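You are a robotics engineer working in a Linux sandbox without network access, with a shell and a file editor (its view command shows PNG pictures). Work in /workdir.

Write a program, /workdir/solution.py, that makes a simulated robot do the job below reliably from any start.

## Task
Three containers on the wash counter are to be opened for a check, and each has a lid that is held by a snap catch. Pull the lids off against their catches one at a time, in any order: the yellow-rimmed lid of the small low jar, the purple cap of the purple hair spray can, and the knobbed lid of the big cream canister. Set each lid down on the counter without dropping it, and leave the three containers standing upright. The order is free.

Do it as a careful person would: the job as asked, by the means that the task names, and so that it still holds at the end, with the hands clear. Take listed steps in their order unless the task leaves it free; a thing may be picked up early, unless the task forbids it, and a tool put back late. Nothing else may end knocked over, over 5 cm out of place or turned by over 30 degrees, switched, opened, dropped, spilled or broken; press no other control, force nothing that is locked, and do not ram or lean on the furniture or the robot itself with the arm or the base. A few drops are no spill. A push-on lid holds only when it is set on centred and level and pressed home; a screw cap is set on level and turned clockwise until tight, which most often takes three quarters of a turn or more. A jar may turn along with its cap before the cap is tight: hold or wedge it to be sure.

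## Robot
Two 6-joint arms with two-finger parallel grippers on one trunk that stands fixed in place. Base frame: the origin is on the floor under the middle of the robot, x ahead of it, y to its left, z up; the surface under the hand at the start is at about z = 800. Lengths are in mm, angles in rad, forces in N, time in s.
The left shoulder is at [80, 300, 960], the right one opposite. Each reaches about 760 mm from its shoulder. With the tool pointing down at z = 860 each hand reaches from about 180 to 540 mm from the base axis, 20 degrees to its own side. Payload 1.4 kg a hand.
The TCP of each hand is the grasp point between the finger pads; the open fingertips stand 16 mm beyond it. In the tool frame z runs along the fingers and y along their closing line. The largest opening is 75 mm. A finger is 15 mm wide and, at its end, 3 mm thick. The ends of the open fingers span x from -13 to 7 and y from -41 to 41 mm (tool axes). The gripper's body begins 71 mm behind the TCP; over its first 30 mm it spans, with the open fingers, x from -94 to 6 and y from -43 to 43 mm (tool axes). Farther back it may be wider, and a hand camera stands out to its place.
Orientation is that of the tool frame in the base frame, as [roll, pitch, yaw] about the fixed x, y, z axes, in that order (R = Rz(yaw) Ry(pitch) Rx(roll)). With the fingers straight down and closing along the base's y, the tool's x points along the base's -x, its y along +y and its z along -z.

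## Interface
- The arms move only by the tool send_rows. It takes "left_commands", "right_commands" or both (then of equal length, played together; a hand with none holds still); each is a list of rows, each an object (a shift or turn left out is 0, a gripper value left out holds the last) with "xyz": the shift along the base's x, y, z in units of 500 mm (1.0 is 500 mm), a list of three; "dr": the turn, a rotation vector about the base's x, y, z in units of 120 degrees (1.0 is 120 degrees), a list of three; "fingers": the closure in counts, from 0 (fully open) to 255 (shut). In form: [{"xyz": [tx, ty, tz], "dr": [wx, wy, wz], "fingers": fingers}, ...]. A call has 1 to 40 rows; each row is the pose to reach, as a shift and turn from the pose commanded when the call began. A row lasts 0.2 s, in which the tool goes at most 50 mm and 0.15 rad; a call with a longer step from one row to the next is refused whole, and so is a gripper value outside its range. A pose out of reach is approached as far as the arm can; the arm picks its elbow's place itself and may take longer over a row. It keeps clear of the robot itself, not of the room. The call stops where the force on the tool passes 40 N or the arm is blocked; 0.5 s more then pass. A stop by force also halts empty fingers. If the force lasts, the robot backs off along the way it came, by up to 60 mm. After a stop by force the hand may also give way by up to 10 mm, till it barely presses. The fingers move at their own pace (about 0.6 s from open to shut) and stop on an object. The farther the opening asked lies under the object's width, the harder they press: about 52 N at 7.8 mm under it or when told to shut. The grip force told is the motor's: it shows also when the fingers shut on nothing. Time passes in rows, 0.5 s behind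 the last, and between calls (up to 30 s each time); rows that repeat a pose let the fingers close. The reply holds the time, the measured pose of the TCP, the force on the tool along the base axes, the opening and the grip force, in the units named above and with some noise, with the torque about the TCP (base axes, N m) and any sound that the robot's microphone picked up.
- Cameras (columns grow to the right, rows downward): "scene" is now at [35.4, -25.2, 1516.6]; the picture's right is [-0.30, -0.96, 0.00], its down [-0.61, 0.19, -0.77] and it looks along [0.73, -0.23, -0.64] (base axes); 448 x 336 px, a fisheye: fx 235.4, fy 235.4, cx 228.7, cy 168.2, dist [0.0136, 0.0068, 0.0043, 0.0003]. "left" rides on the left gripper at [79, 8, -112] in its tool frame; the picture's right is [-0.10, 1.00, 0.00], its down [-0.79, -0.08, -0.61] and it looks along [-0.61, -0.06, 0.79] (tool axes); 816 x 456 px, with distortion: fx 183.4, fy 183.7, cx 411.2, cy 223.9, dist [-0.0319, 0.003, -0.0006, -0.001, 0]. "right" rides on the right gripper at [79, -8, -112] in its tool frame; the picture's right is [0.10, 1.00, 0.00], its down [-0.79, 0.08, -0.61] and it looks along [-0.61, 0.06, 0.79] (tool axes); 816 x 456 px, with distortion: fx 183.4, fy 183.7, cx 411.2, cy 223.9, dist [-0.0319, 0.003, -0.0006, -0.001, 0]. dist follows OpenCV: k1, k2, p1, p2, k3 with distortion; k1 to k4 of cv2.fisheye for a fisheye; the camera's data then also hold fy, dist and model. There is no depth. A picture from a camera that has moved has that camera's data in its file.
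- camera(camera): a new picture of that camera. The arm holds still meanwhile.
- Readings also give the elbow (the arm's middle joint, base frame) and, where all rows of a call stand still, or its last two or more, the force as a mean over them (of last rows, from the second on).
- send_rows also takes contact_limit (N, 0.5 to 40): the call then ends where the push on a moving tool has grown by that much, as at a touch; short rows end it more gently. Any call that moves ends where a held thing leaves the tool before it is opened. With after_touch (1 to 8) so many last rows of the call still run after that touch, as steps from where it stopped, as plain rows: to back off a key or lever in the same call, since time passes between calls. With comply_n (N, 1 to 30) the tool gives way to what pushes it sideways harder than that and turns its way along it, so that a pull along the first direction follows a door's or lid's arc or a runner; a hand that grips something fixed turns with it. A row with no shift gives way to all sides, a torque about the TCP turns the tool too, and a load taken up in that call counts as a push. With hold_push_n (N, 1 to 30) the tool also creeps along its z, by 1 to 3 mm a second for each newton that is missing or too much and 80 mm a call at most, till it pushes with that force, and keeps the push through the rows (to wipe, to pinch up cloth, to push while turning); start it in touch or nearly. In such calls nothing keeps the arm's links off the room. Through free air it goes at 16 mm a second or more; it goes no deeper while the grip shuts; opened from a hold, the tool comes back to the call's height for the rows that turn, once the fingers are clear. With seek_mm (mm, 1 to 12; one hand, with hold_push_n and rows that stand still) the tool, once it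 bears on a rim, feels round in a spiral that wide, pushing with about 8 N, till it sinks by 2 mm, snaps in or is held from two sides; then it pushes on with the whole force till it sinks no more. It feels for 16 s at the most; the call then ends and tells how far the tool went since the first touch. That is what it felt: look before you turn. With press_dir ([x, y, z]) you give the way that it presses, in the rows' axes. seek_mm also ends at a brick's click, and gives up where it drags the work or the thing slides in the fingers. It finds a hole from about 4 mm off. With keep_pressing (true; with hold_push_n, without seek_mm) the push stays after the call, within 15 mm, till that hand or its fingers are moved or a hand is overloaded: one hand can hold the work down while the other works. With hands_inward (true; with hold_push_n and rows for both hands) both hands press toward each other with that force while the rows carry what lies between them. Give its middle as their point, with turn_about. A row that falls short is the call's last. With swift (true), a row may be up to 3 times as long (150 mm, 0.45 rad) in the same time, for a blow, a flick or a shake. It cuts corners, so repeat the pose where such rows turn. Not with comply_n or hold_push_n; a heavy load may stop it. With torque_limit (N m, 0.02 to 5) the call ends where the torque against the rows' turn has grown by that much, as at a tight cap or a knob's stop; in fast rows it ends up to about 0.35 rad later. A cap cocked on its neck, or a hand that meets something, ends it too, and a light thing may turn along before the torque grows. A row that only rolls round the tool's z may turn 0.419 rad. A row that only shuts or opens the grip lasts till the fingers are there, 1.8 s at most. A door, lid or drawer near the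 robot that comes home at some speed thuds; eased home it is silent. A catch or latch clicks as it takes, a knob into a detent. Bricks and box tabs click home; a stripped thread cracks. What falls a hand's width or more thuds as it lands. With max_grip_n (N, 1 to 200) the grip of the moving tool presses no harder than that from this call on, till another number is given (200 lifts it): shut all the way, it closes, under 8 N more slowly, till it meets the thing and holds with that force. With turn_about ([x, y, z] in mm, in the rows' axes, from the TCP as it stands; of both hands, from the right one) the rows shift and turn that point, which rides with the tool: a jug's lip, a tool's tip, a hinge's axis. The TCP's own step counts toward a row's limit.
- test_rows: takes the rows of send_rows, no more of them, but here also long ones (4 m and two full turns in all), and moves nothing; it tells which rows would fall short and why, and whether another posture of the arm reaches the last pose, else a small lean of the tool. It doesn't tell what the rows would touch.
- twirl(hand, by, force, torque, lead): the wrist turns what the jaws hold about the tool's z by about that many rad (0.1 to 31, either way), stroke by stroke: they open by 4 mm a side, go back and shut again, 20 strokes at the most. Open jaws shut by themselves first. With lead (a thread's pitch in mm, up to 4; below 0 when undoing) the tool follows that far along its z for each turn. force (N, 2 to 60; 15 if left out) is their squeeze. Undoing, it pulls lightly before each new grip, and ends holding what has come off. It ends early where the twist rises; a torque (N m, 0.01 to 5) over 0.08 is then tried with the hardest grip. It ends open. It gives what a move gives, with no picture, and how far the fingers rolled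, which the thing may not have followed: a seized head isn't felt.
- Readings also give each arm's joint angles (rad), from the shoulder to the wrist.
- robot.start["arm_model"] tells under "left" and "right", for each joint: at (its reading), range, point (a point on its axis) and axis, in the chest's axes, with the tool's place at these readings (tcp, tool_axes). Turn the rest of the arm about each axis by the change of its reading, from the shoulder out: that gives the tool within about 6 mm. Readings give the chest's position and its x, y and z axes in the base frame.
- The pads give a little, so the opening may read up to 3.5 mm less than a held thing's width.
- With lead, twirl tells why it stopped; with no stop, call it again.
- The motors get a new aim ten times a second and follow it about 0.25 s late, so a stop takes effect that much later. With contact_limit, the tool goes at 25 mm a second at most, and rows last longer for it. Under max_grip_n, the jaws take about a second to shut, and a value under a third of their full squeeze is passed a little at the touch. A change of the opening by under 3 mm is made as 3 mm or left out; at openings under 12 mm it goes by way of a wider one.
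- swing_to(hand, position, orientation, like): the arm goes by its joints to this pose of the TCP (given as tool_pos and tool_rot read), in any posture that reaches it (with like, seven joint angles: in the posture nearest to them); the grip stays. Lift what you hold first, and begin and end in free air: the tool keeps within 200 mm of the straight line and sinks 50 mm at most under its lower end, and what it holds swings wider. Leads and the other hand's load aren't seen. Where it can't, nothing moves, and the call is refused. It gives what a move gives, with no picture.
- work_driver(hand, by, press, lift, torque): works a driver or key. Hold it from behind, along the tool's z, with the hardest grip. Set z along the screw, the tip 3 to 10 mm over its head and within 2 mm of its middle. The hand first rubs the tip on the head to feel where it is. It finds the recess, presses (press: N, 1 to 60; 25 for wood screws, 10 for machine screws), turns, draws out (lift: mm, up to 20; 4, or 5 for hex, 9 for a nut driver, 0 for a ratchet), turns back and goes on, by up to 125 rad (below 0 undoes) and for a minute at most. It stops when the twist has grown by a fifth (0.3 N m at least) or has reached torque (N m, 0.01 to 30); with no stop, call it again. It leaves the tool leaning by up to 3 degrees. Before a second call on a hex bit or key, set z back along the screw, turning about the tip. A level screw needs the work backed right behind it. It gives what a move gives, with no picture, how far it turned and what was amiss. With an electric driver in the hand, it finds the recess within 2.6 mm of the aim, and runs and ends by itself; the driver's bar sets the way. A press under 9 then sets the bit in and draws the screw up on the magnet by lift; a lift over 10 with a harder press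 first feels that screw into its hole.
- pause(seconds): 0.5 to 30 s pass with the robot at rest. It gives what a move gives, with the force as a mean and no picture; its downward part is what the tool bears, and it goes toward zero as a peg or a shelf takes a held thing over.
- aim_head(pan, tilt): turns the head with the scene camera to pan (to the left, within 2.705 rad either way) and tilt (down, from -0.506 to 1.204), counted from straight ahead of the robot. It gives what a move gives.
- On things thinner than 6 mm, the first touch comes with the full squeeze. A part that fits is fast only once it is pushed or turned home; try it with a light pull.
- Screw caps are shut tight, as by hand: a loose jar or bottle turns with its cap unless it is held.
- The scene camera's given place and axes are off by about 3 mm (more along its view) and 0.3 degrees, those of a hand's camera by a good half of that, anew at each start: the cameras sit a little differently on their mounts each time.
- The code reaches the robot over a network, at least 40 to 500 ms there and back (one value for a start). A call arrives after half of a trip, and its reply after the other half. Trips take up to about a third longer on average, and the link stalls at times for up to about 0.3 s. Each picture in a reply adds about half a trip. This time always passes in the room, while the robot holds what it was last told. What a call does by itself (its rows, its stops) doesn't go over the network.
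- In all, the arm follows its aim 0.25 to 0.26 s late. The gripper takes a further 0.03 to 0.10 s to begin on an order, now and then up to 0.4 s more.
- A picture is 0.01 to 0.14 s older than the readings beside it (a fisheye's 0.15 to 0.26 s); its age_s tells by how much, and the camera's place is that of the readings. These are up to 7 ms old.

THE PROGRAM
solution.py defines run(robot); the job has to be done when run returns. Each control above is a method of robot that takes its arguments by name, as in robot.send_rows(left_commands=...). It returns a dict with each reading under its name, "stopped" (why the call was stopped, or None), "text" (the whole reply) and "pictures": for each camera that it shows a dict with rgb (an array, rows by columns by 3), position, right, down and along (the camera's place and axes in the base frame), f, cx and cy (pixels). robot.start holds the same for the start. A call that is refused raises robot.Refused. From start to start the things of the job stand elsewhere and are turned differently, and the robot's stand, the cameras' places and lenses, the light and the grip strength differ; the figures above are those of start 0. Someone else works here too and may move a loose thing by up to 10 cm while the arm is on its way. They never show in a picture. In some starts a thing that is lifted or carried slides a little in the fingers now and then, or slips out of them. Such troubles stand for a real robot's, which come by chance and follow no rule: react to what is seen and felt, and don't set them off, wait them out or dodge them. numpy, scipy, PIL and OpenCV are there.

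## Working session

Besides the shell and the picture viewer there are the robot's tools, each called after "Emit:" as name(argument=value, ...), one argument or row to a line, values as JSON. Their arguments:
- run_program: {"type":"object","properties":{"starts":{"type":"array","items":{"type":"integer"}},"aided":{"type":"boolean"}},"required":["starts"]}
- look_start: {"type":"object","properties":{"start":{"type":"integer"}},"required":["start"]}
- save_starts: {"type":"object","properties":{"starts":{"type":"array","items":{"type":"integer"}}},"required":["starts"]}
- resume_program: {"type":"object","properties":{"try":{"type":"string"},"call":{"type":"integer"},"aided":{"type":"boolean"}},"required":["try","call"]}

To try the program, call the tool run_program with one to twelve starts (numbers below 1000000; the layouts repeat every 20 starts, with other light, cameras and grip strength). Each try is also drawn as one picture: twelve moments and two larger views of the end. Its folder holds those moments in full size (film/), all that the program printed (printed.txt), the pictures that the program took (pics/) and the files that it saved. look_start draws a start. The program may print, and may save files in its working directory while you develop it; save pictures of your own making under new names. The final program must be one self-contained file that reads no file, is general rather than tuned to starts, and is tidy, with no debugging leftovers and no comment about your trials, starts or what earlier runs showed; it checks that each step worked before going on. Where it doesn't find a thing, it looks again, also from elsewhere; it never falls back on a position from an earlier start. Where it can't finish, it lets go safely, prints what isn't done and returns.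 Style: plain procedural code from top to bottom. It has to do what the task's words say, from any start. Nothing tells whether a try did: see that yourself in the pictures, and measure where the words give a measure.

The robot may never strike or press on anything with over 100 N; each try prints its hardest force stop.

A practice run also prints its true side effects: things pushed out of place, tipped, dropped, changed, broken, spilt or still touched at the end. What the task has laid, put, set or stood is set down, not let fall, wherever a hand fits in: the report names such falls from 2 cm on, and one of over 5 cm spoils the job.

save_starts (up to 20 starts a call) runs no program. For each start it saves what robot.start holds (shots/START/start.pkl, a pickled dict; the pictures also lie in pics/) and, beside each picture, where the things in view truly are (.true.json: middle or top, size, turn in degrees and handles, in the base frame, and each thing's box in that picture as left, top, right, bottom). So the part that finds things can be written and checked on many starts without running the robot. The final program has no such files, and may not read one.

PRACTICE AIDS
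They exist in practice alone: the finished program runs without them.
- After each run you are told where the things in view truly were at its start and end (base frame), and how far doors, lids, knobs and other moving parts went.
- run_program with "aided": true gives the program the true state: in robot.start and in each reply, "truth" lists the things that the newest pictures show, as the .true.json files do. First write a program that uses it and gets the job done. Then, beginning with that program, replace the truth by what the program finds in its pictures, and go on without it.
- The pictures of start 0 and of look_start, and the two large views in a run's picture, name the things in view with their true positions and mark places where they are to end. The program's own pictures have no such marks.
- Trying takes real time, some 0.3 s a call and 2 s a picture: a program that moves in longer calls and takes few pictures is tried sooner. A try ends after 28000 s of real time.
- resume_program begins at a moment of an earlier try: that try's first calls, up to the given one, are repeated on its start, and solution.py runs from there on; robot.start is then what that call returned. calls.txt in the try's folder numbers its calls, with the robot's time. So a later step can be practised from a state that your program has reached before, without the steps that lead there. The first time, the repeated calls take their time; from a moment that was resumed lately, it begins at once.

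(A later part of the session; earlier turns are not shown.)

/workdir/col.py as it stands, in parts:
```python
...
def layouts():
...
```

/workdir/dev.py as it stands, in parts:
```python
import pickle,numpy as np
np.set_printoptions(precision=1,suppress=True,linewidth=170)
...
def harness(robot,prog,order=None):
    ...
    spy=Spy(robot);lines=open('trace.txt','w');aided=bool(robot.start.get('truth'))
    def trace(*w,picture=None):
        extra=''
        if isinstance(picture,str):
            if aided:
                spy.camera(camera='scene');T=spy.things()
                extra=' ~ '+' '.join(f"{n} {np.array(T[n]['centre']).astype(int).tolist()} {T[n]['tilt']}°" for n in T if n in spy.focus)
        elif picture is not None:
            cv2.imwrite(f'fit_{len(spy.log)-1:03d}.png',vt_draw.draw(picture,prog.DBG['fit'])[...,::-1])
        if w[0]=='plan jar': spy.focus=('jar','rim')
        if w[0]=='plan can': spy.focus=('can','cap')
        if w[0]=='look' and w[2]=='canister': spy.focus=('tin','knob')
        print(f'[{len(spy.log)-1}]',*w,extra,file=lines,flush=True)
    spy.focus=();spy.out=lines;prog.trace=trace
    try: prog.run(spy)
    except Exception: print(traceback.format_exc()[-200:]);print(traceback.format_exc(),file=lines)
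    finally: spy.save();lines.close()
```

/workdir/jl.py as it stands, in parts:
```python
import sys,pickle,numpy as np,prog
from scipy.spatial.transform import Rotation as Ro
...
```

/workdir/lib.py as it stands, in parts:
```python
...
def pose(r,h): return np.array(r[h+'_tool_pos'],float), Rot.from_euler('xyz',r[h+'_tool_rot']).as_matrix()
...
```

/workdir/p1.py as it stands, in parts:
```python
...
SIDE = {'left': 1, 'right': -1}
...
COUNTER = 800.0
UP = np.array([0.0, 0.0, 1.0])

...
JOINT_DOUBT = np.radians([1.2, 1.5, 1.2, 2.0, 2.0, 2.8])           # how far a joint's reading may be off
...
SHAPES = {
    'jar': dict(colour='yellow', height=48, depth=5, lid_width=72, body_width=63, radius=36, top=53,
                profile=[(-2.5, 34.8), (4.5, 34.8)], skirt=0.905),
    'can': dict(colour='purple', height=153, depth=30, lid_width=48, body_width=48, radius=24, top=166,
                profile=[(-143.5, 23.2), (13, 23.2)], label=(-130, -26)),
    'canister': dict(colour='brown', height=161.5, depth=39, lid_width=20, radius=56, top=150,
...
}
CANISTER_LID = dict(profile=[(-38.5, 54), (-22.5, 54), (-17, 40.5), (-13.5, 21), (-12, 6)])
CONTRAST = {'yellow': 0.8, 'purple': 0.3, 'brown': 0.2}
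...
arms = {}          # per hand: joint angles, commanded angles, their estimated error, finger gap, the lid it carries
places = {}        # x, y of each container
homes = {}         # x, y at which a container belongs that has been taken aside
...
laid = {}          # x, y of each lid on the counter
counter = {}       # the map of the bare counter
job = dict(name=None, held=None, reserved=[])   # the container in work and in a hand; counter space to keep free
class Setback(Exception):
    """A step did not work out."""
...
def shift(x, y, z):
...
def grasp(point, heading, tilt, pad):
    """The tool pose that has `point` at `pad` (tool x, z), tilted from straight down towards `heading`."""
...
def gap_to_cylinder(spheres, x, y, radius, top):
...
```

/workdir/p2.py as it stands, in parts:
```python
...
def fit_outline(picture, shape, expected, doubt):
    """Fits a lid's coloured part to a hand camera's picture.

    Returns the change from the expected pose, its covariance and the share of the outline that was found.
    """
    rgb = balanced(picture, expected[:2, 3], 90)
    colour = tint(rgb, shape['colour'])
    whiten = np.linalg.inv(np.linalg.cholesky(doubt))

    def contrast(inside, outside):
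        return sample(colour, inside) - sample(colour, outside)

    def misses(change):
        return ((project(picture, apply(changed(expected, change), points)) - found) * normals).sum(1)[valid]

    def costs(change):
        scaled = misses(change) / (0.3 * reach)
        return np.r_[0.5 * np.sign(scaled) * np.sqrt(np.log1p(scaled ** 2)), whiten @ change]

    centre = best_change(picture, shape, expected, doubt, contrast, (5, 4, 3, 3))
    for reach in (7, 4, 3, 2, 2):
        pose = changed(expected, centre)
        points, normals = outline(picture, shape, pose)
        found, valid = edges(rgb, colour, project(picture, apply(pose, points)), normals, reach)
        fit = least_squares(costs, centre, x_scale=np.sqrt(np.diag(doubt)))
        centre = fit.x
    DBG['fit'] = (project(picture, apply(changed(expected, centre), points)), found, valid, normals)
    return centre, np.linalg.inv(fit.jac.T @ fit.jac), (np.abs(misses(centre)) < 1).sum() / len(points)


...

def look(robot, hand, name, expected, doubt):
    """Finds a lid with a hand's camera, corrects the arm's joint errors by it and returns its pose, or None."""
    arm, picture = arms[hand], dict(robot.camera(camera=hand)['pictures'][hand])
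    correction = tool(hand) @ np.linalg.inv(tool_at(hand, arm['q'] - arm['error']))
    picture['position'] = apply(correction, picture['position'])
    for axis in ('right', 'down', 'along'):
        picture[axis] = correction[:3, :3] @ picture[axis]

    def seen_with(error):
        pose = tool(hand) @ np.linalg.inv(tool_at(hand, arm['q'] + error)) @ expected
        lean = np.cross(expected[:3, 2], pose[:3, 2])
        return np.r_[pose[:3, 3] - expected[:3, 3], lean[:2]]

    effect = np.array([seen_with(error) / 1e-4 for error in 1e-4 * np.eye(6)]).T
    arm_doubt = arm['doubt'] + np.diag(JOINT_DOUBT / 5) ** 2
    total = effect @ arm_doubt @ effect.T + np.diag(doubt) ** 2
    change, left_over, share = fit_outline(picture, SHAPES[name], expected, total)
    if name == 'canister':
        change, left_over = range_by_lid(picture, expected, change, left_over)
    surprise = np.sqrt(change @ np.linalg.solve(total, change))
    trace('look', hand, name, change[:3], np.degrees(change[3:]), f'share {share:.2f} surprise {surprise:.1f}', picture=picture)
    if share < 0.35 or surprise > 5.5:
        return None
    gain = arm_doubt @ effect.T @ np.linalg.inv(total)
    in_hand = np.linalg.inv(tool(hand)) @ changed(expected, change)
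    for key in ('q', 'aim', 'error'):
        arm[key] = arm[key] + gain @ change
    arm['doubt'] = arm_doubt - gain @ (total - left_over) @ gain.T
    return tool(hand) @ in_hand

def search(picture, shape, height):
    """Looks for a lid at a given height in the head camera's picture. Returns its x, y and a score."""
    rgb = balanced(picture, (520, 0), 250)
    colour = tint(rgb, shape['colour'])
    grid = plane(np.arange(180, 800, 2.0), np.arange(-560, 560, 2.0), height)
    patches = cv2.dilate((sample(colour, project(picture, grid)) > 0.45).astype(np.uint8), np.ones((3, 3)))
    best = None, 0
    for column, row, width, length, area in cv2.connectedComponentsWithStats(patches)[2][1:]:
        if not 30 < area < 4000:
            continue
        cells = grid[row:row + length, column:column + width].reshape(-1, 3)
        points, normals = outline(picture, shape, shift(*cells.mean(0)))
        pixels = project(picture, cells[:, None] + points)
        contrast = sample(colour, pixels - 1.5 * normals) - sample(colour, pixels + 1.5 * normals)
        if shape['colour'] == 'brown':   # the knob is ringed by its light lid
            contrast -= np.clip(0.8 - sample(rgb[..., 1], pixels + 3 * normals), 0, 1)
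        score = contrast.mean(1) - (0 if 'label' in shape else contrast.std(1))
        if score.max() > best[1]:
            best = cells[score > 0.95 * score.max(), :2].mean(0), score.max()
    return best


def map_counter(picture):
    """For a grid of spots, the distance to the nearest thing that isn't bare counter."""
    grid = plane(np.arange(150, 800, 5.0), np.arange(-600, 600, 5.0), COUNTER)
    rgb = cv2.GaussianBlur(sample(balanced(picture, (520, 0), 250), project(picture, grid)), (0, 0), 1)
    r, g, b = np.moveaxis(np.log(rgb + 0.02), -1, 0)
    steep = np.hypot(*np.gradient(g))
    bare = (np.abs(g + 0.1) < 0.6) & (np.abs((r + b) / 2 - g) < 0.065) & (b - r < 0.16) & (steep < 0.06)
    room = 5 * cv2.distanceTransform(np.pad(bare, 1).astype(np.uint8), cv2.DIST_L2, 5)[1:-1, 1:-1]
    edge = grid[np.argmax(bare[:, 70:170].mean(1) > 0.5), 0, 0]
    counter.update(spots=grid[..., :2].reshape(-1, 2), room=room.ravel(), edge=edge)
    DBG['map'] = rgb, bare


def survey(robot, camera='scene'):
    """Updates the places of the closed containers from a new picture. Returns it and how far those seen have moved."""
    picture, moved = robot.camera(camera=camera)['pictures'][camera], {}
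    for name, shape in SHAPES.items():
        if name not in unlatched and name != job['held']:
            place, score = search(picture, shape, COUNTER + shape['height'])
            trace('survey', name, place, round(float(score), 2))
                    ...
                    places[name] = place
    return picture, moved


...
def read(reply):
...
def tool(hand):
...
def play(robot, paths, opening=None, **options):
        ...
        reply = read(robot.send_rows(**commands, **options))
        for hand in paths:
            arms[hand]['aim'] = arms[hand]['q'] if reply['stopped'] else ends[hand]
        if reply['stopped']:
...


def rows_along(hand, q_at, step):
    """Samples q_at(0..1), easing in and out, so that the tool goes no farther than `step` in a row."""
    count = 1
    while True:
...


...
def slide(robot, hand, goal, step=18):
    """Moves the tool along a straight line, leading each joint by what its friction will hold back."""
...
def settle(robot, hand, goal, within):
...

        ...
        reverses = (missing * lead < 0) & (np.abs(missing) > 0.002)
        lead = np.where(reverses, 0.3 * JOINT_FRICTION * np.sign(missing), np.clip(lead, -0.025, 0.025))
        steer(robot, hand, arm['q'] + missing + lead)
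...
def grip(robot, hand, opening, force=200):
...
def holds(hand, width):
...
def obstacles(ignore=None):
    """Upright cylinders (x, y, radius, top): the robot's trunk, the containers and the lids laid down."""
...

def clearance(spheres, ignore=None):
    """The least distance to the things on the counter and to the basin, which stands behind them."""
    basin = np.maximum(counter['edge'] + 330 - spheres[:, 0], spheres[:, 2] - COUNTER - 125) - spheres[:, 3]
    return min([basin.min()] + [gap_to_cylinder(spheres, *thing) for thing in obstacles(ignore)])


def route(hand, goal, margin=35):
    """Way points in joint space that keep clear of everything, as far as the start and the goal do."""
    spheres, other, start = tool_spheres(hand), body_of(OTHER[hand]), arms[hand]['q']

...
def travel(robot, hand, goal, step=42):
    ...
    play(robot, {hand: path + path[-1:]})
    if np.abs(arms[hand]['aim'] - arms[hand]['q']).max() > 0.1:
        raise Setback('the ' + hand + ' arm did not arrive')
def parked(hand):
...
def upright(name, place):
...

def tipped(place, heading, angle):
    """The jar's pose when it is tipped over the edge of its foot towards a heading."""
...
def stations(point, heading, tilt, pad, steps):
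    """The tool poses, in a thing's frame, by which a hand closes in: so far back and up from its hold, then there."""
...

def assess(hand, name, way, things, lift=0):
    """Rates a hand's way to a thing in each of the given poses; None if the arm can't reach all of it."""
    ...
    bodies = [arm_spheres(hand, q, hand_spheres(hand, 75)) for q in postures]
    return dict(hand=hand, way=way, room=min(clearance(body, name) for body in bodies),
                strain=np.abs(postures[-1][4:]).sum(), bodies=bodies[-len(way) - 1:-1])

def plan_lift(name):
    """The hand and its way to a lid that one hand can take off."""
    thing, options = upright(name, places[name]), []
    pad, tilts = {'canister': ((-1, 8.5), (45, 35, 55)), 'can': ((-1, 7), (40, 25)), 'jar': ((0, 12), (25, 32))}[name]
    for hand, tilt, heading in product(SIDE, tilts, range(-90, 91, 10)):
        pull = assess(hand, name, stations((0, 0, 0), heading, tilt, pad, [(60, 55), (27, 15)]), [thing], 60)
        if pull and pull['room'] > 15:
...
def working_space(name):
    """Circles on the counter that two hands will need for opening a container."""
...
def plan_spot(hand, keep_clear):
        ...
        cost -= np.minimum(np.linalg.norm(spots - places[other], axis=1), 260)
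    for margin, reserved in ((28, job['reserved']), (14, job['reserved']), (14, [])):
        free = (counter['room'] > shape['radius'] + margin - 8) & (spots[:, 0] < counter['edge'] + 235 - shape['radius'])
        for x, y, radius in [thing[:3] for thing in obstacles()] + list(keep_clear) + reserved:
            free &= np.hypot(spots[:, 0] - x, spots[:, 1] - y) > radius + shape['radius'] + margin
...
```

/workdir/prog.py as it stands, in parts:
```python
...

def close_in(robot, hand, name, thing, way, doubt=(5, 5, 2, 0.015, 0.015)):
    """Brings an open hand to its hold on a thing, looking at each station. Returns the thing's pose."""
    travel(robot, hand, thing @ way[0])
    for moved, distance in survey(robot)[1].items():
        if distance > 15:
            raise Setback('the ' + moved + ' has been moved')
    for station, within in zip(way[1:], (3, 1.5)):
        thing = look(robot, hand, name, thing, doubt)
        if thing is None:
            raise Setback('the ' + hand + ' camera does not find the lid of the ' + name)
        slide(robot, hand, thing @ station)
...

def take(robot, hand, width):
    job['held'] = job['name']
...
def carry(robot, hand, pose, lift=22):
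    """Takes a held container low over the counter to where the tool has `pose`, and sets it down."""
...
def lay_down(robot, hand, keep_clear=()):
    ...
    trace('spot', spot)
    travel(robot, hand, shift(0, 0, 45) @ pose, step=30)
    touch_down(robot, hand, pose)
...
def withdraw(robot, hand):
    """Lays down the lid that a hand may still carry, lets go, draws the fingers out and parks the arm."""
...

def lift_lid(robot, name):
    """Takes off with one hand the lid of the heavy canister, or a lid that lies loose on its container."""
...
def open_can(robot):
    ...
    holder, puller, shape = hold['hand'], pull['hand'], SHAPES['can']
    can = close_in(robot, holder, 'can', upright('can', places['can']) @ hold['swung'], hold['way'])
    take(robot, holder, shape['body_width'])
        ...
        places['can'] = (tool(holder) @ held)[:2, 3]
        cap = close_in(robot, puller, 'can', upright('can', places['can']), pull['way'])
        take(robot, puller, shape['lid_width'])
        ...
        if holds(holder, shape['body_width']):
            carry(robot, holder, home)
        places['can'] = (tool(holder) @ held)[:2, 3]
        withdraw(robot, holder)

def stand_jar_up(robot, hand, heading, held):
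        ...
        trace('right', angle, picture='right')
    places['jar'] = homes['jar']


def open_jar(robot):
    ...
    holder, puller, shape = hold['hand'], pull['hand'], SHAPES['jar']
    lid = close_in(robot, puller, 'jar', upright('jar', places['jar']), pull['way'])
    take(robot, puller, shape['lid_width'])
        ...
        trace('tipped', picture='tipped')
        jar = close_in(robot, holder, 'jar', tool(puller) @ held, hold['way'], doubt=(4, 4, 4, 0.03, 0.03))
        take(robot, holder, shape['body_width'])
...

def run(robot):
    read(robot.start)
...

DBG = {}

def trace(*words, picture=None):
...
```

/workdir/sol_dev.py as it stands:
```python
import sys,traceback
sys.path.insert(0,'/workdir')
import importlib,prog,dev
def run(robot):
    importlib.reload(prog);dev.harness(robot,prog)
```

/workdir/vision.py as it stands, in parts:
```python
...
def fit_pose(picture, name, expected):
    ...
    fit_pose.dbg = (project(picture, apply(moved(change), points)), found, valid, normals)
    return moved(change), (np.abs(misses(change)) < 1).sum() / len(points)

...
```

```bash
cd /workdir; python3 - <<'E'
import re
p1=open('p1.py').read();p2=open('p2.py').read();p3=open('p3.py').read()
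def sub(s,a,b,n=1):
    assert s.count(a)>=1,a
    return s.replace(a,b) if n==0 else s.replace(a,b,n)
def cut(s,a,b,new):
    i=s.index(a);j=s.index(b,i);return s[:i]+new+s[j:]
p1=sub(p1,"CANISTER_LID = dict(","LIDS = dict(SHAPES, can=dict(colour='purple', profile=[(-29, 23.2), (13, 23.2)]))\nCANISTER_LID = dict(")
p1=sub(p1,"UP = np.array","HEAD_TILT = 0.85\nUP = np.array")
# look takes a shape
p2=sub(p2,"def look(robot, hand, name, expected, doubt):","def look(robot, hand, shape, expected, doubt):")
p2=sub(p2,'''fit_outline(picture, SHAPES[name], expected, total)
    if name == 'canister':''','''fit_outline(picture, shape, expected, total)
    if shape is SHAPES['canister']:''')
p2=sub(p2,"trace('look', hand, name,","trace('look', hand, job['name'],")
p2=cut(p2,"def search(","    rgb = balanced",'''def search(picture, shape, height, around=(0, 0), nearest=0, farthest=1000):
    """Looks for a lid at a given height and within a range of distances. Returns its x, y and a score."""
''')
p2=sub(p2,'''        if score.max() > best[1]:
''','''        distance = np.linalg.norm(cells[:, :2] - around, axis=1)
        score[(distance < nearest) | (distance > farthest)] = 0
        if score.max() > best[1]:
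''')
p2=cut(p2,"def survey(","    for name, shape",'''def survey(picture):
    """Updates the places of the closed containers from a picture. Returns how far each one that it shows has moved."""
    moved = {}
''')
p2=sub(p2,"    return picture, moved","    return moved")
p2=sub(p2,"    DBG['map'] = rgb, bare\n","    DBG['map'] = rgb, bare\n    trace('edge', edge)\n")
p2=cut(p2,"        for hand in paths:\n            arms[hand]['aim']","\n\ndef rows_along",'''        fell_short = 'out of reach' in reply['text']
        for hand in paths:
            arms[hand]['aim'] = arms[hand]['q'] if reply['stopped'] or fell_short else ends[hand]
        if reply['stopped']:
            raise Setback(reply['stopped'])
        if fell_short:
            return
''')
p2=sub(p2,"np.clip(lead, -0.025, 0.025))","np.clip(lead, -0.035, 0.035))")
p2=cut(p2,"def clearance(","\n\ndef route",'''def clearance(spheres, ignore=None):
    """The least distance to the things on the counter, to the basin behind them and to the robot's stand."""
    x, _, z, radius = spheres.T
    basin = np.maximum(counter['edge'] + 330 - x, z - COUNTER - 125) - radius
    stand = np.maximum(x - 160, z - 862) - radius
    return min([basin.min(), stand.min()] + [gap_to_cylinder(spheres, *thing) for thing in obstacles(ignore)])
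''')
p2=sub(p2,"if np.abs(arms[hand]['aim'] - arms[hand]['q']).max() > 0.1:","if np.abs(stops[-1] - arms[hand]['q']).max() > 0.1:")
p2=cut(p2,"def plan_lift(","    pad, tilts",'''def plan_lift(name, lid):
    """The hand and its way to a lid that one hand can take."""
    ignore, options = name if on_container(name, lid) else None, []
''')
p2=sub(p2,"pull = assess(hand, name, stations((0, 0, 0), heading, tilt, pad, [(60, 55), (27, 15)]), [thing], 60)","pull = assess(hand, ignore, stations((0, 0, 0), heading, tilt, pad, [(60, 55), (27, 15)]), [lid], 60)")
p2=sub(p2,"def assess(hand, name, way","def assess(hand, ignore, way")
p2=sub(p2,"room=min(clearance(body, name) for body in bodies)","room=min(clearance(body, ignore) for body in bodies)")
p2=sub(p2,"def tipped(place","def on_container(name, lid):\n    return lid[2, 3] > COUNTER + SHAPES[name]['height'] - 20\n\n\ndef tipped(place")
p2=cut(p2,"    for margin, reserved in ((28","        for x, y, radius in [thing",'''    front = (spots[:, 0] > counter['edge'] + 10 + shape['radius']) & (spots[:, 0] < counter['edge'] + 235 - shape['radius'])
    for margin, reserved in ((28, job['reserved']), (14, job['reserved']), (14, []), (6, [])):
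        free = front & (counter['room'] > shape['radius'] + margin - 8)
''')
p3=cut(p3,"def close_in(","        if distance > 15",'''def picture_from(robot, view):
    """A picture from the head at a pan angle, or from a hand that is raised over the counter for it."""
    if view in SIDE:
        travel(robot, view, grasp((340, 230 * SIDE[view], 1080), -30 * SIDE[view], 12, (0, 0)))
        picture = robot.camera(camera=view)['pictures'][view]
        travel(robot, view, parked(view))
        return picture
    if view:
        read(robot.aim_head(pan=view, tilt=HEAD_TILT))
    picture = read(robot.camera(camera='scene'))['pictures']['scene']
    if view:
        read(robot.aim_head(pan=0, tilt=HEAD_TILT))
    return picture


def find_lid(robot, name):
    """The pose of a lid on its container or on the counter. It is looked for from one view after another."""
    shape = SHAPES[name]
    ranges = [(shape['depth'], 2 * shape['radius'] - 5, 1000)]
    if name not in laid:
        ranges.insert(0, (shape['height'], 0, shape['radius']))
    for view in (0, 0.6, -0.6, 'left', 'right'):
        picture = picture_from(robot, view)
        if view == 0:
            map_counter(picture)
        if (view == 0 or name not in unlatched) and name in survey(picture):
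            return upright(name, places[name])
        for height, nearest, farthest in ranges if name in unlatched else ():
            place, score = search(picture, LIDS[name], COUNTER + height, places[name], nearest, farthest)
            trace('lid', name, view, height, place, round(float(score), 2), laid.get(name))
            if score > 0.35:
                return shift(*place, COUNTER + height)
    raise Setback('the lid of the ' + name + ' is nowhere to be seen')


def close_in(robot, hand, shape, thing, way, doubt=(5, 5, 2, 0.015, 0.015)):
    """Brings an open hand to its hold on a thing, looking at each station. Returns the thing's pose."""
    travel(robot, hand, thing @ way[0])
    for moved, distance in survey(picture_from(robot, 0)).items():
        trace('moved', moved, round(distance))
''')
p3=sub(p3,"look(robot, hand, name, thing, doubt)","look(robot, hand, shape, thing, doubt)")
p3=sub(p3,"camera does not find the lid of the ' + name)","camera does not find the lid')")
p3=sub(p3,"    survey(robot)\n    spot","    survey(picture_from(robot, 0))\n    spot")
p3=cut(p3,"def lift_lid(","    take(robot",'''def lift_lid(robot, name, lid):
    """Takes with one hand the lid of the heavy canister, or a lid that has come to lie loose, and lays it down."""
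    pull = plan_lift(name, lid)
    doubt = (6, 6, 4, 0.08, 0.08) if name in unlatched else (5, 5, 2, 0.015, 0.015)
    lid = close_in(robot, pull['hand'], LIDS[name], lid, pull['way'], doubt)
''')
p3=sub(p3,"close_in(robot, holder, 'can',","close_in(robot, holder, shape,")
p3=sub(p3,"close_in(robot, puller, 'can',","close_in(robot, puller, shape,")
p3=sub(p3,"close_in(robot, holder, 'jar',","close_in(robot, holder, shape,")
p3=sub(p3,"close_in(robot, puller, 'jar',","close_in(robot, puller, shape,")
p3=sub(p3,'''            carry(robot, holder, home)
        places['can']''','''            carry(robot, holder, home)
            del homes['can']
        places['can']''')
p3=sub(p3,"    places['jar'] = homes['jar']\n\n","    places['jar'] = homes.pop('jar')\n\n")
p3=sub(p3,"            places['jar'] = homes['jar']\n        raise","            places['jar'] = homes.pop('jar')\n        raise")
p3=cut(p3,"def run(robot)","DBG = {}",'''def clear_hands(robot):
    """Brings both hands back empty after a setback, and forgets what was learnt about the joints' errors."""
    for _, hand in product(range(3), SIDE):
        try:
            withdraw(robot, hand)
        except (Setback, robot.Refused) as trouble:
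            print('Withdrawing the', hand, 'hand:', trouble)
            trace('SETBACK2', trouble, picture='setback')
    for arm in arms.values():
        arm.update(q=arm['q'] - arm['error'], aim=arm['aim'] - arm['error'], error=np.zeros(6),
                   doubt=np.diag(JOINT_DOUBT ** 2))


def work_on(robot, name):
    """Does the next thing that a container needs. Returns whether its lid has been seen lying on the counter."""
    job.update(name=name, held=None)
    lid = find_lid(robot, name)
    if name in laid:
        laid[name] = lid[:2, 3]
        return True
    later = {'jar', 'can'} & set(places) - unlatched - {name}
    job['reserved'] = [circle for other in later for circle in working_space(other)]
    if name == 'can' and on_container(name, lid):
        open_can(robot)
    elif name == 'jar' and name not in unlatched:
        open_jar(robot)
    else:
        lift_lid(robot, name, lid)
    return False


def run(robot):
    read(robot.start)
    read(robot.aim_head(pan=0, tilt=HEAD_TILT))
    picture = picture_from(robot, 0)
    map_counter(picture)
    survey(picture)
    try:
        for hand in SIDE:
            slide(robot, hand, shift(-20, 0, 100) @ tool(hand), step=40)
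            travel(robot, hand, parked(hand))
    except (Setback, robot.Refused) as trouble:
        print('Raising the hands:', trouble)
        clear_hands(robot)

    done = set()
    for _, name, _ in product(range(2), SHAPES, range(4)):
        try:
            if name not in done and work_on(robot, name):
                done.add(name)
        except (Setback, robot.Refused) as trouble:
            print('Working on the ' + name + ':', trouble)
            trace('SETBACK', trouble, picture='setback')
            clear_hands(robot)

    for name in SHAPES:
        if name in done:
            print('The lid of the', name, 'is off and lies on the counter.')
        elif name in laid:
            print('Not confirmed: the lid of the', name, 'was laid down, but was not seen there afterwards.')
        elif name in unlatched:
            print('Not done: the lid of the', name, 'is loose, but has not been laid down.')
        else:
            print('Not done: the', name, 'is still closed.')
        if name in homes:
            print('Not done: the', name, 'has not been put back in its place.')


''')
open('p1.py','w').write(p1);open('p2.py','w').write(p2);open('p3.py','w').write(p3)
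E
cat p1.py p2.py p3.py > prog.py; python3 -c "import prog"; python3 -m pyflakes prog.py; cat > fl.py <<'E'
# offline: lid search on the last head picture of runs
import pickle,glob,sys,prog,numpy as np
from prog import *
from col import layouts
np.set_printoptions(precision=0,suppress=True,linewidth=170)
LY=layouts()
for f in sorted(glob.glob('runs/019*/log.pkl')):
    s=int(f.split('start')[1].split('/')[0]);L=pickle.load(open(f,'rb'))
    r=[r for n,kw,r in L if n=='camera' and kw['camera']=='scene'][-1];pic=r['pictures']['scene']
    print(s,[np.array(t['centre']) for t in r['truth'] if t['name']=='lid'])
    for name,sh in SHAPES.items():
        P=LY[s%20][{'canister':'tin'}.get(name,name)]
        print('  ',name,*[(p,round(float(sc),2)) for p,sc in (search(pic,LIDS[name],COUNTER+sh['height'],P,0,sh['radius']),search(pic,LIDS[name],COUNTER+sh['depth'],P,2*sh['radius']-5))])
E
python3 fl.py
```

```text
101 [array([ 539., -373.,  826.]), array([ 499., -244.,  805.]), array([517., -43., 821.])]
   jar (None, 0.0) (array([ 502., -241.]), 0.64)
   can (None, 0.0) (array([520., -37.]), 0.47)
   canister (None, 0.0) (array([ 477., -250.]), 0.24)
102 [array([ 376., -238.,  822.]), array([349.,  22., 805.]), array([479., 160., 945.])]
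   jar (None, 0.0) (array([349.,  22.]), 0.66)
   can (array([482., 161.]), 0.48) (array([577., 195.]), 0.53)
   canister (None, 0.0) (array([338.,   9.]), 0.21)
103 [array([ 418., -119.,  823.]), array([395., 299., 821.]), array([396., 106., 805.])]
   jar (None, 0.0) (array([394., 106.]), 0.68)
   can (None, 0.0) (array([394., 298.]), 0.53)
   canister (None, 0.0) (array([391.,  93.]), 0.22)
105 [array([ 498., -239.,  823.]), array([390., 435., 805.]), array([376.,  14., 821.])]
   jar (None, 0.0) (array([392., 440.]), 0.65)
   can (None, 0.0) (array([378.,  20.]), 0.42)
   canister (None, 0.0) (array([355., 435.]), 0.2)
108 [array([ 497., -324.,  824.]), array([ 388., -162.,  805.]), array([405.,  45., 821.])]
   jar (None, 0.0) (array([ 387., -159.]), 0.63)
   can (None, 0.0) (array([404.,  48.]), 0.47)
   canister (None, 0.0) (array([ 365., -176.]), 0.22)
117 [array([551., 224., 944.]), array([447., 102., 805.]), array([ 476., -115.,  822.])]
   jar (None, 0.0) (array([449., 109.]), 0.56)
   can (array([556., 234.]), 0.49) (array([666., 283.]), 0.57)
   canister (None, 0.0) (array([ 477., -110.]), 0.71)
python3.13: No module named pyflakes
```

```bash
cd /workdir; sed -i "s/^    travel(robot, hand, shift(0, 0, 45) @ pose, step=30)/&\n    trace('above')/" p3.py; cat p1.py p2.py p3.py > prog.py
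python3 - <<'E'
s=open('dev.py').read()
s=s.replace("        print(f'[{len(spy.log)-1}]',*w,extra,file=lines,flush=True)\n","""        print(f'[{len(spy.log)-1}]',*w,extra,file=lines,flush=True)
        key=(prog.job['name'],w[0]);count[key]=count.get(key,0)+1
        if key+(count[key],) in faults:
            want=prog.SHAPES[key[0]]['lid_width' if w[0] in('off','above','tipped') else 'body_width']
            hands=[h for h in prog.SIDE if prog.holds(h,want)]
            hand=max(hands,key=lambda h:prog.tool(h)[2,3]) if w[0]=='off' else hands[0]
            print('      FAULT',key,hand,file=lines)
            prog.grip(spy,hand,75)
            if w[0]=='off' and key[0] in prog.unlatched: prog.arms[hand]['load']=None
            raise prog.Setback('injected slip')
""")
s=s.replace("    def trace(*w,picture=None):","""    import os,json
    start=os.getcwd().split('start')[-1].split('/')[0];count={}
    faults=[tuple(f) for f in json.load(open('/workdir/faults.json')).get(start,[])]
    print('cwd',os.getcwd(),faults,file=lines)
    if ('blind',) in faults:
        real=prog.picture_from
        def blind(robot,view):
            p=dict(real(robot,view))
            if view not in prog.SIDE and prog.job['name'] and view!=0 or view==0 and sys._getframe(1).f_code.co_name=='find_lid':
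                p['rgb']=np.repeat(p['rgb'].mean(2,keepdims=True),3,2).astype(np.uint8)
            return p
        prog.picture_from=blind
    def trace(*w,picture=None):""").replace("import pickle,numpy","import sys,pickle,numpy")
open('dev.py','w').write(s)
E
sed -i 's/importlib.reload(prog);/importlib.reload(prog);importlib.reload(dev);/' sol_dev.py; cp sol_dev.py solution.py
cat > faults.json <<'E'
{"1017":[["jar","above",1],["can","carried",2],["canister","off",1]],
 "1001":[["jar","tipped",1],["can","off",1],["canister","above",1]],
 "1004":[["jar","carried",1],["can","above",1]],
 "1005":[["jar","off",1],["can","carried",1]],
 "1003":[["blind"]]}
E
```

```text
(no output)
```

Emit:
run_program(
  starts=[212,1017,1001,1004,1005,1003],
  aided=true,
)

```text
start 212: the program ran to its end; ended at 2 s after 2 calls; force stops 0; side effects: none; picture: runs/022_start212/film.png
truly, at the start (base frame, mm): body butter jar middle [350.0, -150.0, 825.0], turned -90.0 degrees; hair spray can middle [402.0, 29.0, 877.0], turned 126.0 degrees; canister middle [457.0, -292.0, 869.0], turned -91.0 degrees; lid middle [350.0, -150.0, 848.0], turned -90.0 degrees; lid middle [454.0, -290.0, 945.0], turned -91.0 degrees; top left vanity drawer middle [450.0, 310.0, 678.0], slid to 0.0 (shut 0.0, open 465.0); hairbrush middle [576.0, 463.0, 820.0], turned -42.0 degrees; lid middle [402.0, 29.0, 944.0], turned 126.0 degrees; towel middle [597.0, -165.0, 841.0], its own corners [[491.0, 17.0, 806.0], [484.0, -342.0, 814.0], [706.0, -345.0, 834.0], [706.0, 20.0, 832.0]], 45% lying open; second left vanity drawer middle [450.0, 310.0, 547.0], slid to 0.0 (shut 0.0, open 465.0); top right vanity drawer middle [450.0, -604.0, 678.0], slid to 0.0 (shut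 0.0, open 465.0)
truly, at the end (base frame, mm): body butter jar middle [350.0, -150.0, 825.0], turned -90.0 degrees; hair spray can middle [402.0, 29.0, 877.0], turned 126.0 degrees; canister middle [457.0, -292.0, 869.0], turned -91.0 degrees; lid middle [350.0, -150.0, 848.0], turned -90.0 degrees; lid middle [454.0, -290.0, 945.0], turned -91.0 degrees; top left vanity drawer middle [450.0, 310.0, 678.0], slid to 0.0 (shut 0.0, open 465.0); hairbrush middle [576.0, 463.0, 820.0], turned -42.0 degrees; lid middle [402.0, 29.0, 944.0], turned 126.0 degrees; towel middle [597.0, -165.0, 841.0], its own corners [[491.0, 17.0, 806.0], [484.0, -342.0, 814.0], [706.0, -345.0, 834.0], [706.0, 20.0, 832.0]], 45% lying open; second left vanity drawer middle [450.0, 310.0, 547.0], slid to 0.0 (shut 0.0, open 465.0); top right vanity drawer middle [450.0, -604.0, 678.0], slid to 0.0 (shut 0.0, open 465.0)
truly, parts that move: top left vanity drawer slides from 0 (shut) to 465 (open) mm: 0 at the start, 0 to 0 on the way, 0 at the end; second left vanity drawer slides from 0 (shut) to 465 (open) mm: 0 at the start, 0 to 0 on the way, 0 at the end; top right vanity drawer slides from 0 (shut) to 465 (open) mm: 0 at the start, 0 to 0 on the way, 0 at the end
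     ~~~~^^^^^^^^^^^^^^^^^^^^^^^^^^^^^^
  File "/workdir/prog.py", line 412, in read
    pose = shift(*reply[hand + '_tool_pos'])
                  ~~~~~^^^^^^^^^^^^^^^^^^^^
KeyError: 'left_tool_pos'

start 1017: the program ran to its end; ended at 2 s after 2 calls; force stops 0; side effects: none; picture: runs/022_start1017/film.png
truly, at the start (base frame, mm): body butter jar middle [500.0, 0.0, 825.0], turned -90.0 degrees; hair spray can middle [551.0, 224.0, 877.0], turned 102.0 degrees; canister middle [607.0, -142.0, 869.0], turned -91.0 degrees; lid middle [551.0, 224.0, 944.0], turned 102.0 degrees; lid middle [604.0, -140.0, 945.0], turned -91.0 degrees; lid middle [500.0, 0.0, 848.0], turned -90.0 degrees; top right vanity drawer middle [600.0, -454.0, 678.0], slid to 0.0 (shut 0.0, open 465.0); top left vanity drawer middle [600.0, 460.0, 678.0], slid to 0.0 (shut 0.0, open 465.0); second right vanity drawer middle [600.0, -454.0, 547.0], slid to 0.0 (shut 0.0, open 465.0); second left vanity drawer middle [600.0, 460.0, 547.0], slid to 0.0 (shut 0.0, open 465.0)
truly, at the end (base frame, mm): body butter jar middle [500.0, 0.0, 825.0], turned -90.0 degrees; hair spray can middle [551.0, 224.0, 877.0], turned 102.0 degrees; canister middle [607.0, -142.0, 869.0], turned -91.0 degrees; lid middle [551.0, 224.0, 944.0], turned 102.0 degrees; lid middle [604.0, -140.0, 945.0], turned -91.0 degrees; lid middle [500.0, 0.0, 848.0], turned -90.0 degrees; top right vanity drawer middle [600.0, -454.0, 678.0], slid to 0.0 (shut 0.0, open 465.0); top left vanity drawer middle [600.0, 460.0, 678.0], slid to 0.0 (shut 0.0, open 465.0); second right vanity drawer middle [600.0, -454.0, 547.0], slid to 0.0 (shut 0.0, open 465.0); second left vanity drawer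 middle [600.0, 460.0, 547.0], slid to 0.0 (shut 0.0, open 465.0)
truly, parts that move: top right vanity drawer slides from 0 (shut) to 465 (open) mm: 0 at the start, 0 to 0 on the way, 0 at the end; top left vanity drawer slides from 0 (shut) to 465 (open) mm: 0 at the start, 0 to 0 on the way, 0 at the end; second right vanity drawer slides from 0 (shut) to 465 (open) mm: 0 at the start, 0 to 0 on the way, 0 at the end; second left vanity drawer slides from 0 (shut) to 465 (open) mm: 0 at the start, 0 to 0 on the way, 0 at the end
     ~~~~^^^^^^^^^^^^^^^^^^^^^^^^^^^^^^
  File "/workdir/prog.py", line 412, in read
    pose = shift(*reply[hand + '_tool_pos'])
                  ~~~~~^^^^^^^^^^^^^^^^^^^^
KeyError: 'left_tool_pos'

start 1001: the program ran to its end; ended at 2 s after 2 calls; force stops 0; side effects: none; picture: runs/022_start1001/film.png
truly, at the start (base frame, mm): body butter jar middle [550.0, -150.0, 825.0], turned -90.0 degrees; hair spray can middle [601.0, 91.0, 877.0], turned 62.0 degrees; canister middle [657.0, -292.0, 869.0], turned -91.0 degrees; lid middle [550.0, -150.0, 848.0], turned -90.0 degrees; lid middle [654.0, -290.0, 945.0], turned -91.0 degrees; lid middle [601.0, 91.0, 944.0], turned 62.0 degrees; top left vanity drawer middle [650.0, 310.0, 678.0], slid to 0.0 (shut 0.0, open 465.0); second left vanity drawer middle [650.0, 310.0, 547.0], slid to 0.0 (shut 0.0, open 465.0); hairbrush middle [776.0, 463.0, 820.0], turned -42.0 degrees; towel middle [797.0, -165.0, 841.0], its own corners [[691.0, 17.0, 806.0], [684.0, -342.0, 814.0], [906.0, -345.0, 834.0], [906.0, 20.0, 832.0]], 45% lying open; top right vanity drawer middle [650.0, -604.0, 678.0], slid to 0.0 (shut 0.0, open 465.0)
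truly, at the end (base frame, mm): body butter jar middle [550.0, -150.0, 825.0], turned -90.0 degrees; hair spray can middle [601.0, 91.0, 877.0], turned 62.0 degrees; canister middle [657.0, -292.0, 869.0], turned -91.0 degrees; lid middle [550.0, -150.0, 848.0], turned -90.0 degrees; lid middle [654.0, -290.0, 945.0], turned -91.0 degrees; lid middle [601.0, 91.0, 944.0], turned 62.0 degrees; top left vanity drawer middle [650.0, 310.0, 678.0], slid to 0.0 (shut 0.0, open 465.0); second left vanity drawer middle [650.0, 310.0, 547.0], slid to 0.0 (shut 0.0, open 465.0); hairbrush middle [776.0, 463.0, 820.0], turned -42.0 degrees; towel middle [797.0, -165.0, 841.0], its own corners [[691.0, 17.0, 806.0], [684.0, -342.0, 814.0], [906.0, -345.0, 834.0], [906.0, 20.0, 832.0]], 45% lying open; top right vanity drawer middle [650.0, -604.0, 678.0], slid to 0.0 (shut 0.0, open 465.0)
truly, parts that move: top left vanity drawer slides from 0 (shut) to 465 (open) mm: 0 at the start, 0 to 0 on the way, 0 at the end; second left vanity drawer slides from 0 (shut) to 465 (open) mm: 0 at the start, 0 to 0 on the way, 0 at the end; top right vanity drawer slides from 0 (shut) to 465 (open) mm: 0 at the start, 0 to 0 on the way, 0 at the end
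     ~~~~^^^^^^^^^^^^^^^^^^^^^^^^^^^^^^
  File "/workdir/prog.py", line 412, in read
    pose = shift(*reply[hand + '_tool_pos'])
                  ~~~~~^^^^^^^^^^^^^^^^^^^^
KeyError: 'left_tool_pos'

start 1004: the program ran to its end; ended at 1 s after 2 calls; force stops 0; side effects: none; picture: runs/022_start1004/film.png
truly, at the start (base frame, mm): body butter jar middle [400.0, -100.0, 825.0], turned -90.0 degrees; hair spray can middle [425.0, 20.0, 877.0], turned -71.0 degrees; canister middle [507.0, -242.0, 869.0], turned -91.0 degrees; lid middle [504.0, -240.0, 945.0], turned -91.0 degrees; lid middle [400.0, -100.0, 848.0], turned -90.0 degrees; top left vanity drawer middle [500.0, 360.0, 678.0], slid to 0.0 (shut 0.0, open 465.0); lid middle [425.0, 20.0, 944.0], turned -71.0 degrees; hairbrush middle [626.0, 513.0, 820.0], turned -42.0 degrees; second left vanity drawer middle [500.0, 360.0, 547.0], slid to 0.0 (shut 0.0, open 465.0); top right vanity drawer middle [500.0, -554.0, 678.0], slid to 0.0 (shut 0.0, open 465.0); towel middle [647.0, -115.0, 841.0], its own corners [[541.0, 67.0, 806.0], [534.0, -292.0, 814.0], [756.0, -295.0, 834.0], [756.0, 70.0, 832.0]], 45% lying open
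truly, at the end (base frame, mm): body butter jar middle [400.0, -100.0, 825.0], turned -90.0 degrees; hair spray can middle [425.0, 20.0, 877.0], turned -71.0 degrees; canister middle [507.0, -242.0, 869.0], turned -91.0 degrees; lid middle [504.0, -240.0, 945.0], turned -91.0 degrees; lid middle [400.0, -100.0, 848.0], turned -90.0 degrees; top left vanity drawer middle [500.0, 360.0, 678.0], slid to 0.0 (shut 0.0, open 465.0); lid middle [425.0, 20.0, 944.0], turned -71.0 degrees; hairbrush middle [626.0, 513.0, 820.0], turned -42.0 degrees; second left vanity drawer middle [500.0, 360.0, 547.0], slid to 0.0 (shut 0.0, open 465.0); top right vanity drawer middle [500.0, -554.0, 678.0], slid to 0.0 (shut 0.0, open 465.0); towel middle [647.0, -115.0, 841.0], its own corners [[541.0, 67.0, 806.0], [534.0, -292.0, 814.0], [756.0, -295.0, 834.0], [756.0, 70.0, 832.0]], 45% lying open
truly, parts that move: top left vanity drawer slides from 0 (shut) to 465 (open) mm: 0 at the start, 0 to 0 on the way, 0 at the end; second left vanity drawer slides from 0 (shut) to 465 (open) mm: 0 at the start, 0 to 0 on the way, 0 at the end; top right vanity drawer slides from 0 (shut) to 465 (open) mm: 0 at the start, 0 to 0 on the way, 0 at the end
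     ~~~~^^^^^^^^^^^^^^^^^^^^^^^^^^^^^^
  File "/workdir/prog.py", line 412, in read
    pose = shift(*reply[hand + '_tool_pos'])
                  ~~~~~^^^^^^^^^^^^^^^^^^^^
KeyError: 'left_tool_pos'

start 1005: the program ran to its end; ended at 1 s after 2 calls; force stops 0; side effects: none; picture: runs/022_start1005/film.png
truly, at the start (base frame, mm): body butter jar middle [450.0, 50.0, 825.0], turned -90.0 degrees; hair spray can middle [496.0, 202.0, 877.0], turned 69.0 degrees; canister middle [557.0, -92.0, 869.0], turned -91.0 degrees; lid middle [496.0, 202.0, 944.0], turned 69.0 degrees; lid middle [450.0, 50.0, 848.0], turned -90.0 degrees; lid middle [554.0, -90.0, 945.0], turned -91.0 degrees; top right vanity drawer middle [550.0, -404.0, 678.0], slid to 0.0 (shut 0.0, open 465.0); top left vanity drawer middle [550.0, 510.0, 678.0], slid to 0.0 (shut 0.0, open 465.0); second right vanity drawer middle [550.0, -404.0, 547.0], slid to 0.0 (shut 0.0, open 465.0); cleaning cloth middle [785.0, -332.0, 815.0], its own corners [[728.0, -324.0, 822.0], [812.0, -346.0, 834.0], [846.0, -263.0, 804.0], [765.0, -257.0, 813.0]], 41% lying open; towel middle [697.0, 35.0, 841.0], its own corners [[591.0, 217.0, 806.0], [584.0, -142.0, 814.0], [806.0, -145.0, 834.0], [806.0, 220.0, 832.0]], 45% lying open; second left vanity drawer middle [550.0, 510.0, 547.0], slid to 0.0 (shut 0.0, open 465.0)
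truly, at the end (base frame, mm): body butter jar middle [450.0, 50.0, 825.0], turned -90.0 degrees; hair spray can middle [496.0, 202.0, 877.0], turned 69.0 degrees; canister middle [557.0, -92.0, 869.0], turned -91.0 degrees; lid middle [496.0, 202.0, 944.0], turned 69.0 degrees; lid middle [450.0, 50.0, 848.0], turned -90.0 degrees; lid middle [554.0, -90.0, 945.0], turned -91.0 degrees; top right vanity drawer middle [550.0, -404.0, 678.0], slid to 0.0 (shut 0.0, open 465.0); top left vanity drawer middle [550.0, 510.0, 678.0], slid to 0.0 (shut 0.0, open 465.0); second right vanity drawer middle [550.0, -404.0, 547.0], slid to 0.0 (shut 0.0, open 465.0); cleaning cloth middle [785.0, -332.0, 815.0], its own corners [[728.0, -324.0, 822.0], [812.0, -346.0, 834.0], [846.0, -263.0, 804.0], [765.0, -257.0, 813.0]], 41% lying open; towel middle [697.0, 35.0, 841.0], its own corners [[591.0, 217.0, 806.0], [584.0, -142.0, 814.0], [806.0, -145.0, 834.0], [806.0, 220.0, 832.0]], 45% lying open; second left vanity drawer middle [550.0, 510.0, 547.0], slid to 0.0 (shut 0.0, open 465.0)
truly, parts that move: top right vanity drawer slides from 0 (shut) to 465 (open) mm: 0 at the start, 0 to 0 on the way, 0 at the end; top left vanity drawer slides from 0 (shut) to 465 (open) mm: 0 at the start, 0 to 0 on the way, 0 at the end; second right vanity drawer slides from 0 (shut) to 465 (open) mm: 0 at the start, 0 to 0 on the way, 0 at the end; second left vanity drawer slides from 0 (shut) to 465 (open) mm: 0 at the start, 0 to 0 on the way, 0 at the end
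     ~~~~^^^^^^^^^^^^^^^^^^^^^^^^^^^^^^
  File "/workdir/prog.py", line 412, in read
    pose = shift(*reply[hand + '_tool_pos'])
                  ~~~~~^^^^^^^^^^^^^^^^^^^^
KeyError: 'left_tool_pos'

start 1003: the program ran to its end; ended at 1 s after 2 calls; force stops 0; side effects: none; picture: runs/022_start1003/film.png
truly, at the start (base frame, mm): body butter jar middle [450.0, 0.0, 825.0], turned -90.0 degrees; hair spray can middle [470.0, 256.0, 877.0], turned 45.0 degrees; canister middle [557.0, -142.0, 869.0], turned -91.0 degrees; lid middle [470.0, 256.0, 944.0], turned 45.0 degrees; lid middle [554.0, -140.0, 945.0], turned -91.0 degrees; top right vanity drawer middle [550.0, -454.0, 678.0], slid to 0.0 (shut 0.0, open 465.0); lid middle [450.0, 0.0, 848.0], turned -90.0 degrees; top left vanity drawer middle [550.0, 460.0, 678.0], slid to 0.0 (shut 0.0, open 465.0); second right vanity drawer middle [550.0, -454.0, 547.0], slid to 0.0 (shut 0.0, open 465.0); cleaning cloth middle [785.0, -382.0, 815.0], its own corners [[728.0, -374.0, 822.0], [812.0, -396.0, 834.0], [846.0, -313.0, 804.0], [765.0, -307.0, 813.0]], 41% lying open; towel middle [697.0, -15.0, 841.0], its own corners [[591.0, 167.0, 806.0], [584.0, -192.0, 814.0], [806.0, -195.0, 834.0], [806.0, 170.0, 832.0]], 45% lying open; second left vanity drawer middle [550.0, 460.0, 547.0], slid to 0.0 (shut 0.0, open 465.0)
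truly, at the end (base frame, mm): body butter jar middle [450.0, 0.0, 825.0], turned -90.0 degrees; hair spray can middle [470.0, 256.0, 877.0], turned 45.0 degrees; canister middle [557.0, -142.0, 869.0], turned -91.0 degrees; lid middle [470.0, 256.0, 944.0], turned 45.0 degrees; lid middle [554.0, -140.0, 945.0], turned -91.0 degrees; top right vanity drawer middle [550.0, -454.0, 678.0], slid to 0.0 (shut 0.0, open 465.0); lid middle [450.0, 0.0, 848.0], turned -90.0 degrees; top left vanity drawer middle [550.0, 460.0, 678.0], slid to 0.0 (shut 0.0, open 465.0); second right vanity drawer middle [550.0, -454.0, 547.0], slid to 0.0 (shut 0.0, open 465.0); cleaning cloth middle [785.0, -382.0, 815.0], its own corners [[728.0, -374.0, 822.0], [812.0, -396.0, 834.0], [846.0, -313.0, 804.0], [765.0, -307.0, 813.0]], 41% lying open; towel middle [697.0, -15.0, 841.0], its own corners [[591.0, 167.0, 806.0], [584.0, -192.0, 814.0], [806.0, -195.0, 834.0], [806.0, 170.0, 832.0]], 45% lying open; second left vanity drawer middle [550.0, 460.0, 547.0], slid to 0.0 (shut 0.0, open 465.0)
truly, parts that move: top right vanity drawer slides from 0 (shut) to 465 (open) mm: 0 at the start, 0 to 0 on the way, 0 at the end; top left vanity drawer slides from 0 (shut) to 465 (open) mm: 0 at the start, 0 to 0 on the way, 0 at the end; second right vanity drawer slides from 0 (shut) to 465 (open) mm: 0 at the start, 0 to 0 on the way, 0 at the end; second left vanity drawer slides from 0 (shut) to 465 (open) mm: 0 at the start, 0 to 0 on the way, 0 at the end
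     ~~~~^^^^^^^^^^^^^^^^^^^^^^^^^^^^^^
  File "/workdir/prog.py", line 412, in read
    pose = shift(*reply[hand + '_tool_pos'])
                  ~~~~~^^^^^^^^^^^^^^^^^^^^
KeyError: 'left_tool_pos'
```

```bash
cd /workdir; sed -i "s/picture = read(robot.camera(camera='scene'))\['pictures'\]/picture = robot.camera(camera='scene')['pictures']/" p3.py; cat p1.py p2.py p3.py > prog.py; head -1 runs/022_start1017/trace.txt; python3 - <<'E'
import pickle,glob,collections
c=collections.Counter()
for f in glob.glob('runs/0[12]*/log.pkl'):
    try: L=pickle.load(open(f,'rb'))
    except Exception: continue
    for n,kw,r in L:
        for l in r['text'].split('\n'):
            if 'heard' in l: c[n,l[:60]]+=1
        if r.get('stopped'): c['STOP',r['stopped'][:90]]+=1
print(c)
E
```

```text
cwd /workdir/runs/022_start1017 [('jar', 'above', 1), ('can', 'carried', 2), ('canister', 'off', 1)]
Counter({('send_rows', 'heard: pop'): 59, ('send_rows', 'heard: snap'): 2, ('STOP', 'stopped in row 4 (right hand): the arm was blocked; the commanded pose is now the measured'): 1})
```

Emit:
run_program(
  starts=[1017],
  aided=true,
)

```text
start 1017: the program ran to its end; ended at 345 s after 198 calls; force stops 0; side effects: none; picture: runs/023_start1017/film.png
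truly, at the start (base frame, mm): body butter jar middle [500.0, 0.0, 825.0], turned -90.0 degrees; hair spray can middle [551.0, 224.0, 877.0], turned 102.0 degrees; canister middle [607.0, -142.0, 869.0], turned -91.0 degrees; lid middle [551.0, 224.0, 944.0], turned 102.0 degrees; lid middle [604.0, -140.0, 945.0], turned -91.0 degrees; lid middle [500.0, 0.0, 848.0], turned -90.0 degrees; top right vanity drawer middle [600.0, -454.0, 678.0], slid to 0.0 (shut 0.0, open 465.0); top left vanity drawer middle [600.0, 460.0, 678.0], slid to 0.0 (shut 0.0, open 465.0); second right vanity drawer middle [600.0, -454.0, 547.0], slid to 0.0 (shut 0.0, open 465.0); second left vanity drawer middle [600.0, 460.0, 547.0], slid to 0.0 (shut 0.0, open 465.0)
truly, at the end (base frame, mm): body butter jar middle [510.0, 3.0, 825.0], turned -88.0 degrees; hair spray can middle [543.0, 225.0, 877.0], turned 106.0 degrees; canister middle [606.0, -142.0, 870.0], turned -91.0 degrees; lid middle [450.0, -330.0, 821.0], turned -3.0 degrees; lid middle [488.0, -211.0, 822.0], turned -98.0 degrees; lid middle [457.0, -94.0, 805.0], turned -97.0 degrees
truly, parts that move: top right vanity drawer slides from 0 (shut) to 465 (open) mm: 0 at the start, 0 to 0 on the way, 0 at the end; top left vanity drawer slides from 0 (shut) to 465 (open) mm: 0 at the start, 0 to 0 on the way, 0 at the end; second right vanity drawer slides from 0 (shut) to 465 (open) mm: 0 at the start, 0 to 0 on the way, 0 at the end; second left vanity drawer slides from 0 (shut) to 465 (open) mm: 0 at the start, 0 to 0 on the way, 0 at the end; pop-up plug slides from 0 (shut) to 11 (open) mm: -0 at the start, -0 to -0 on the way, -0 at the end
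Working on the jar: injected slip
Working on the can: injected slip
Working on the canister: injected slip
The lid of the jar is off and lies on the counter.
The lid of the can is off and lies on the counter.
Not done: the can has not been put back in its place.
The lid of the canister is off and lies on the counter.
```

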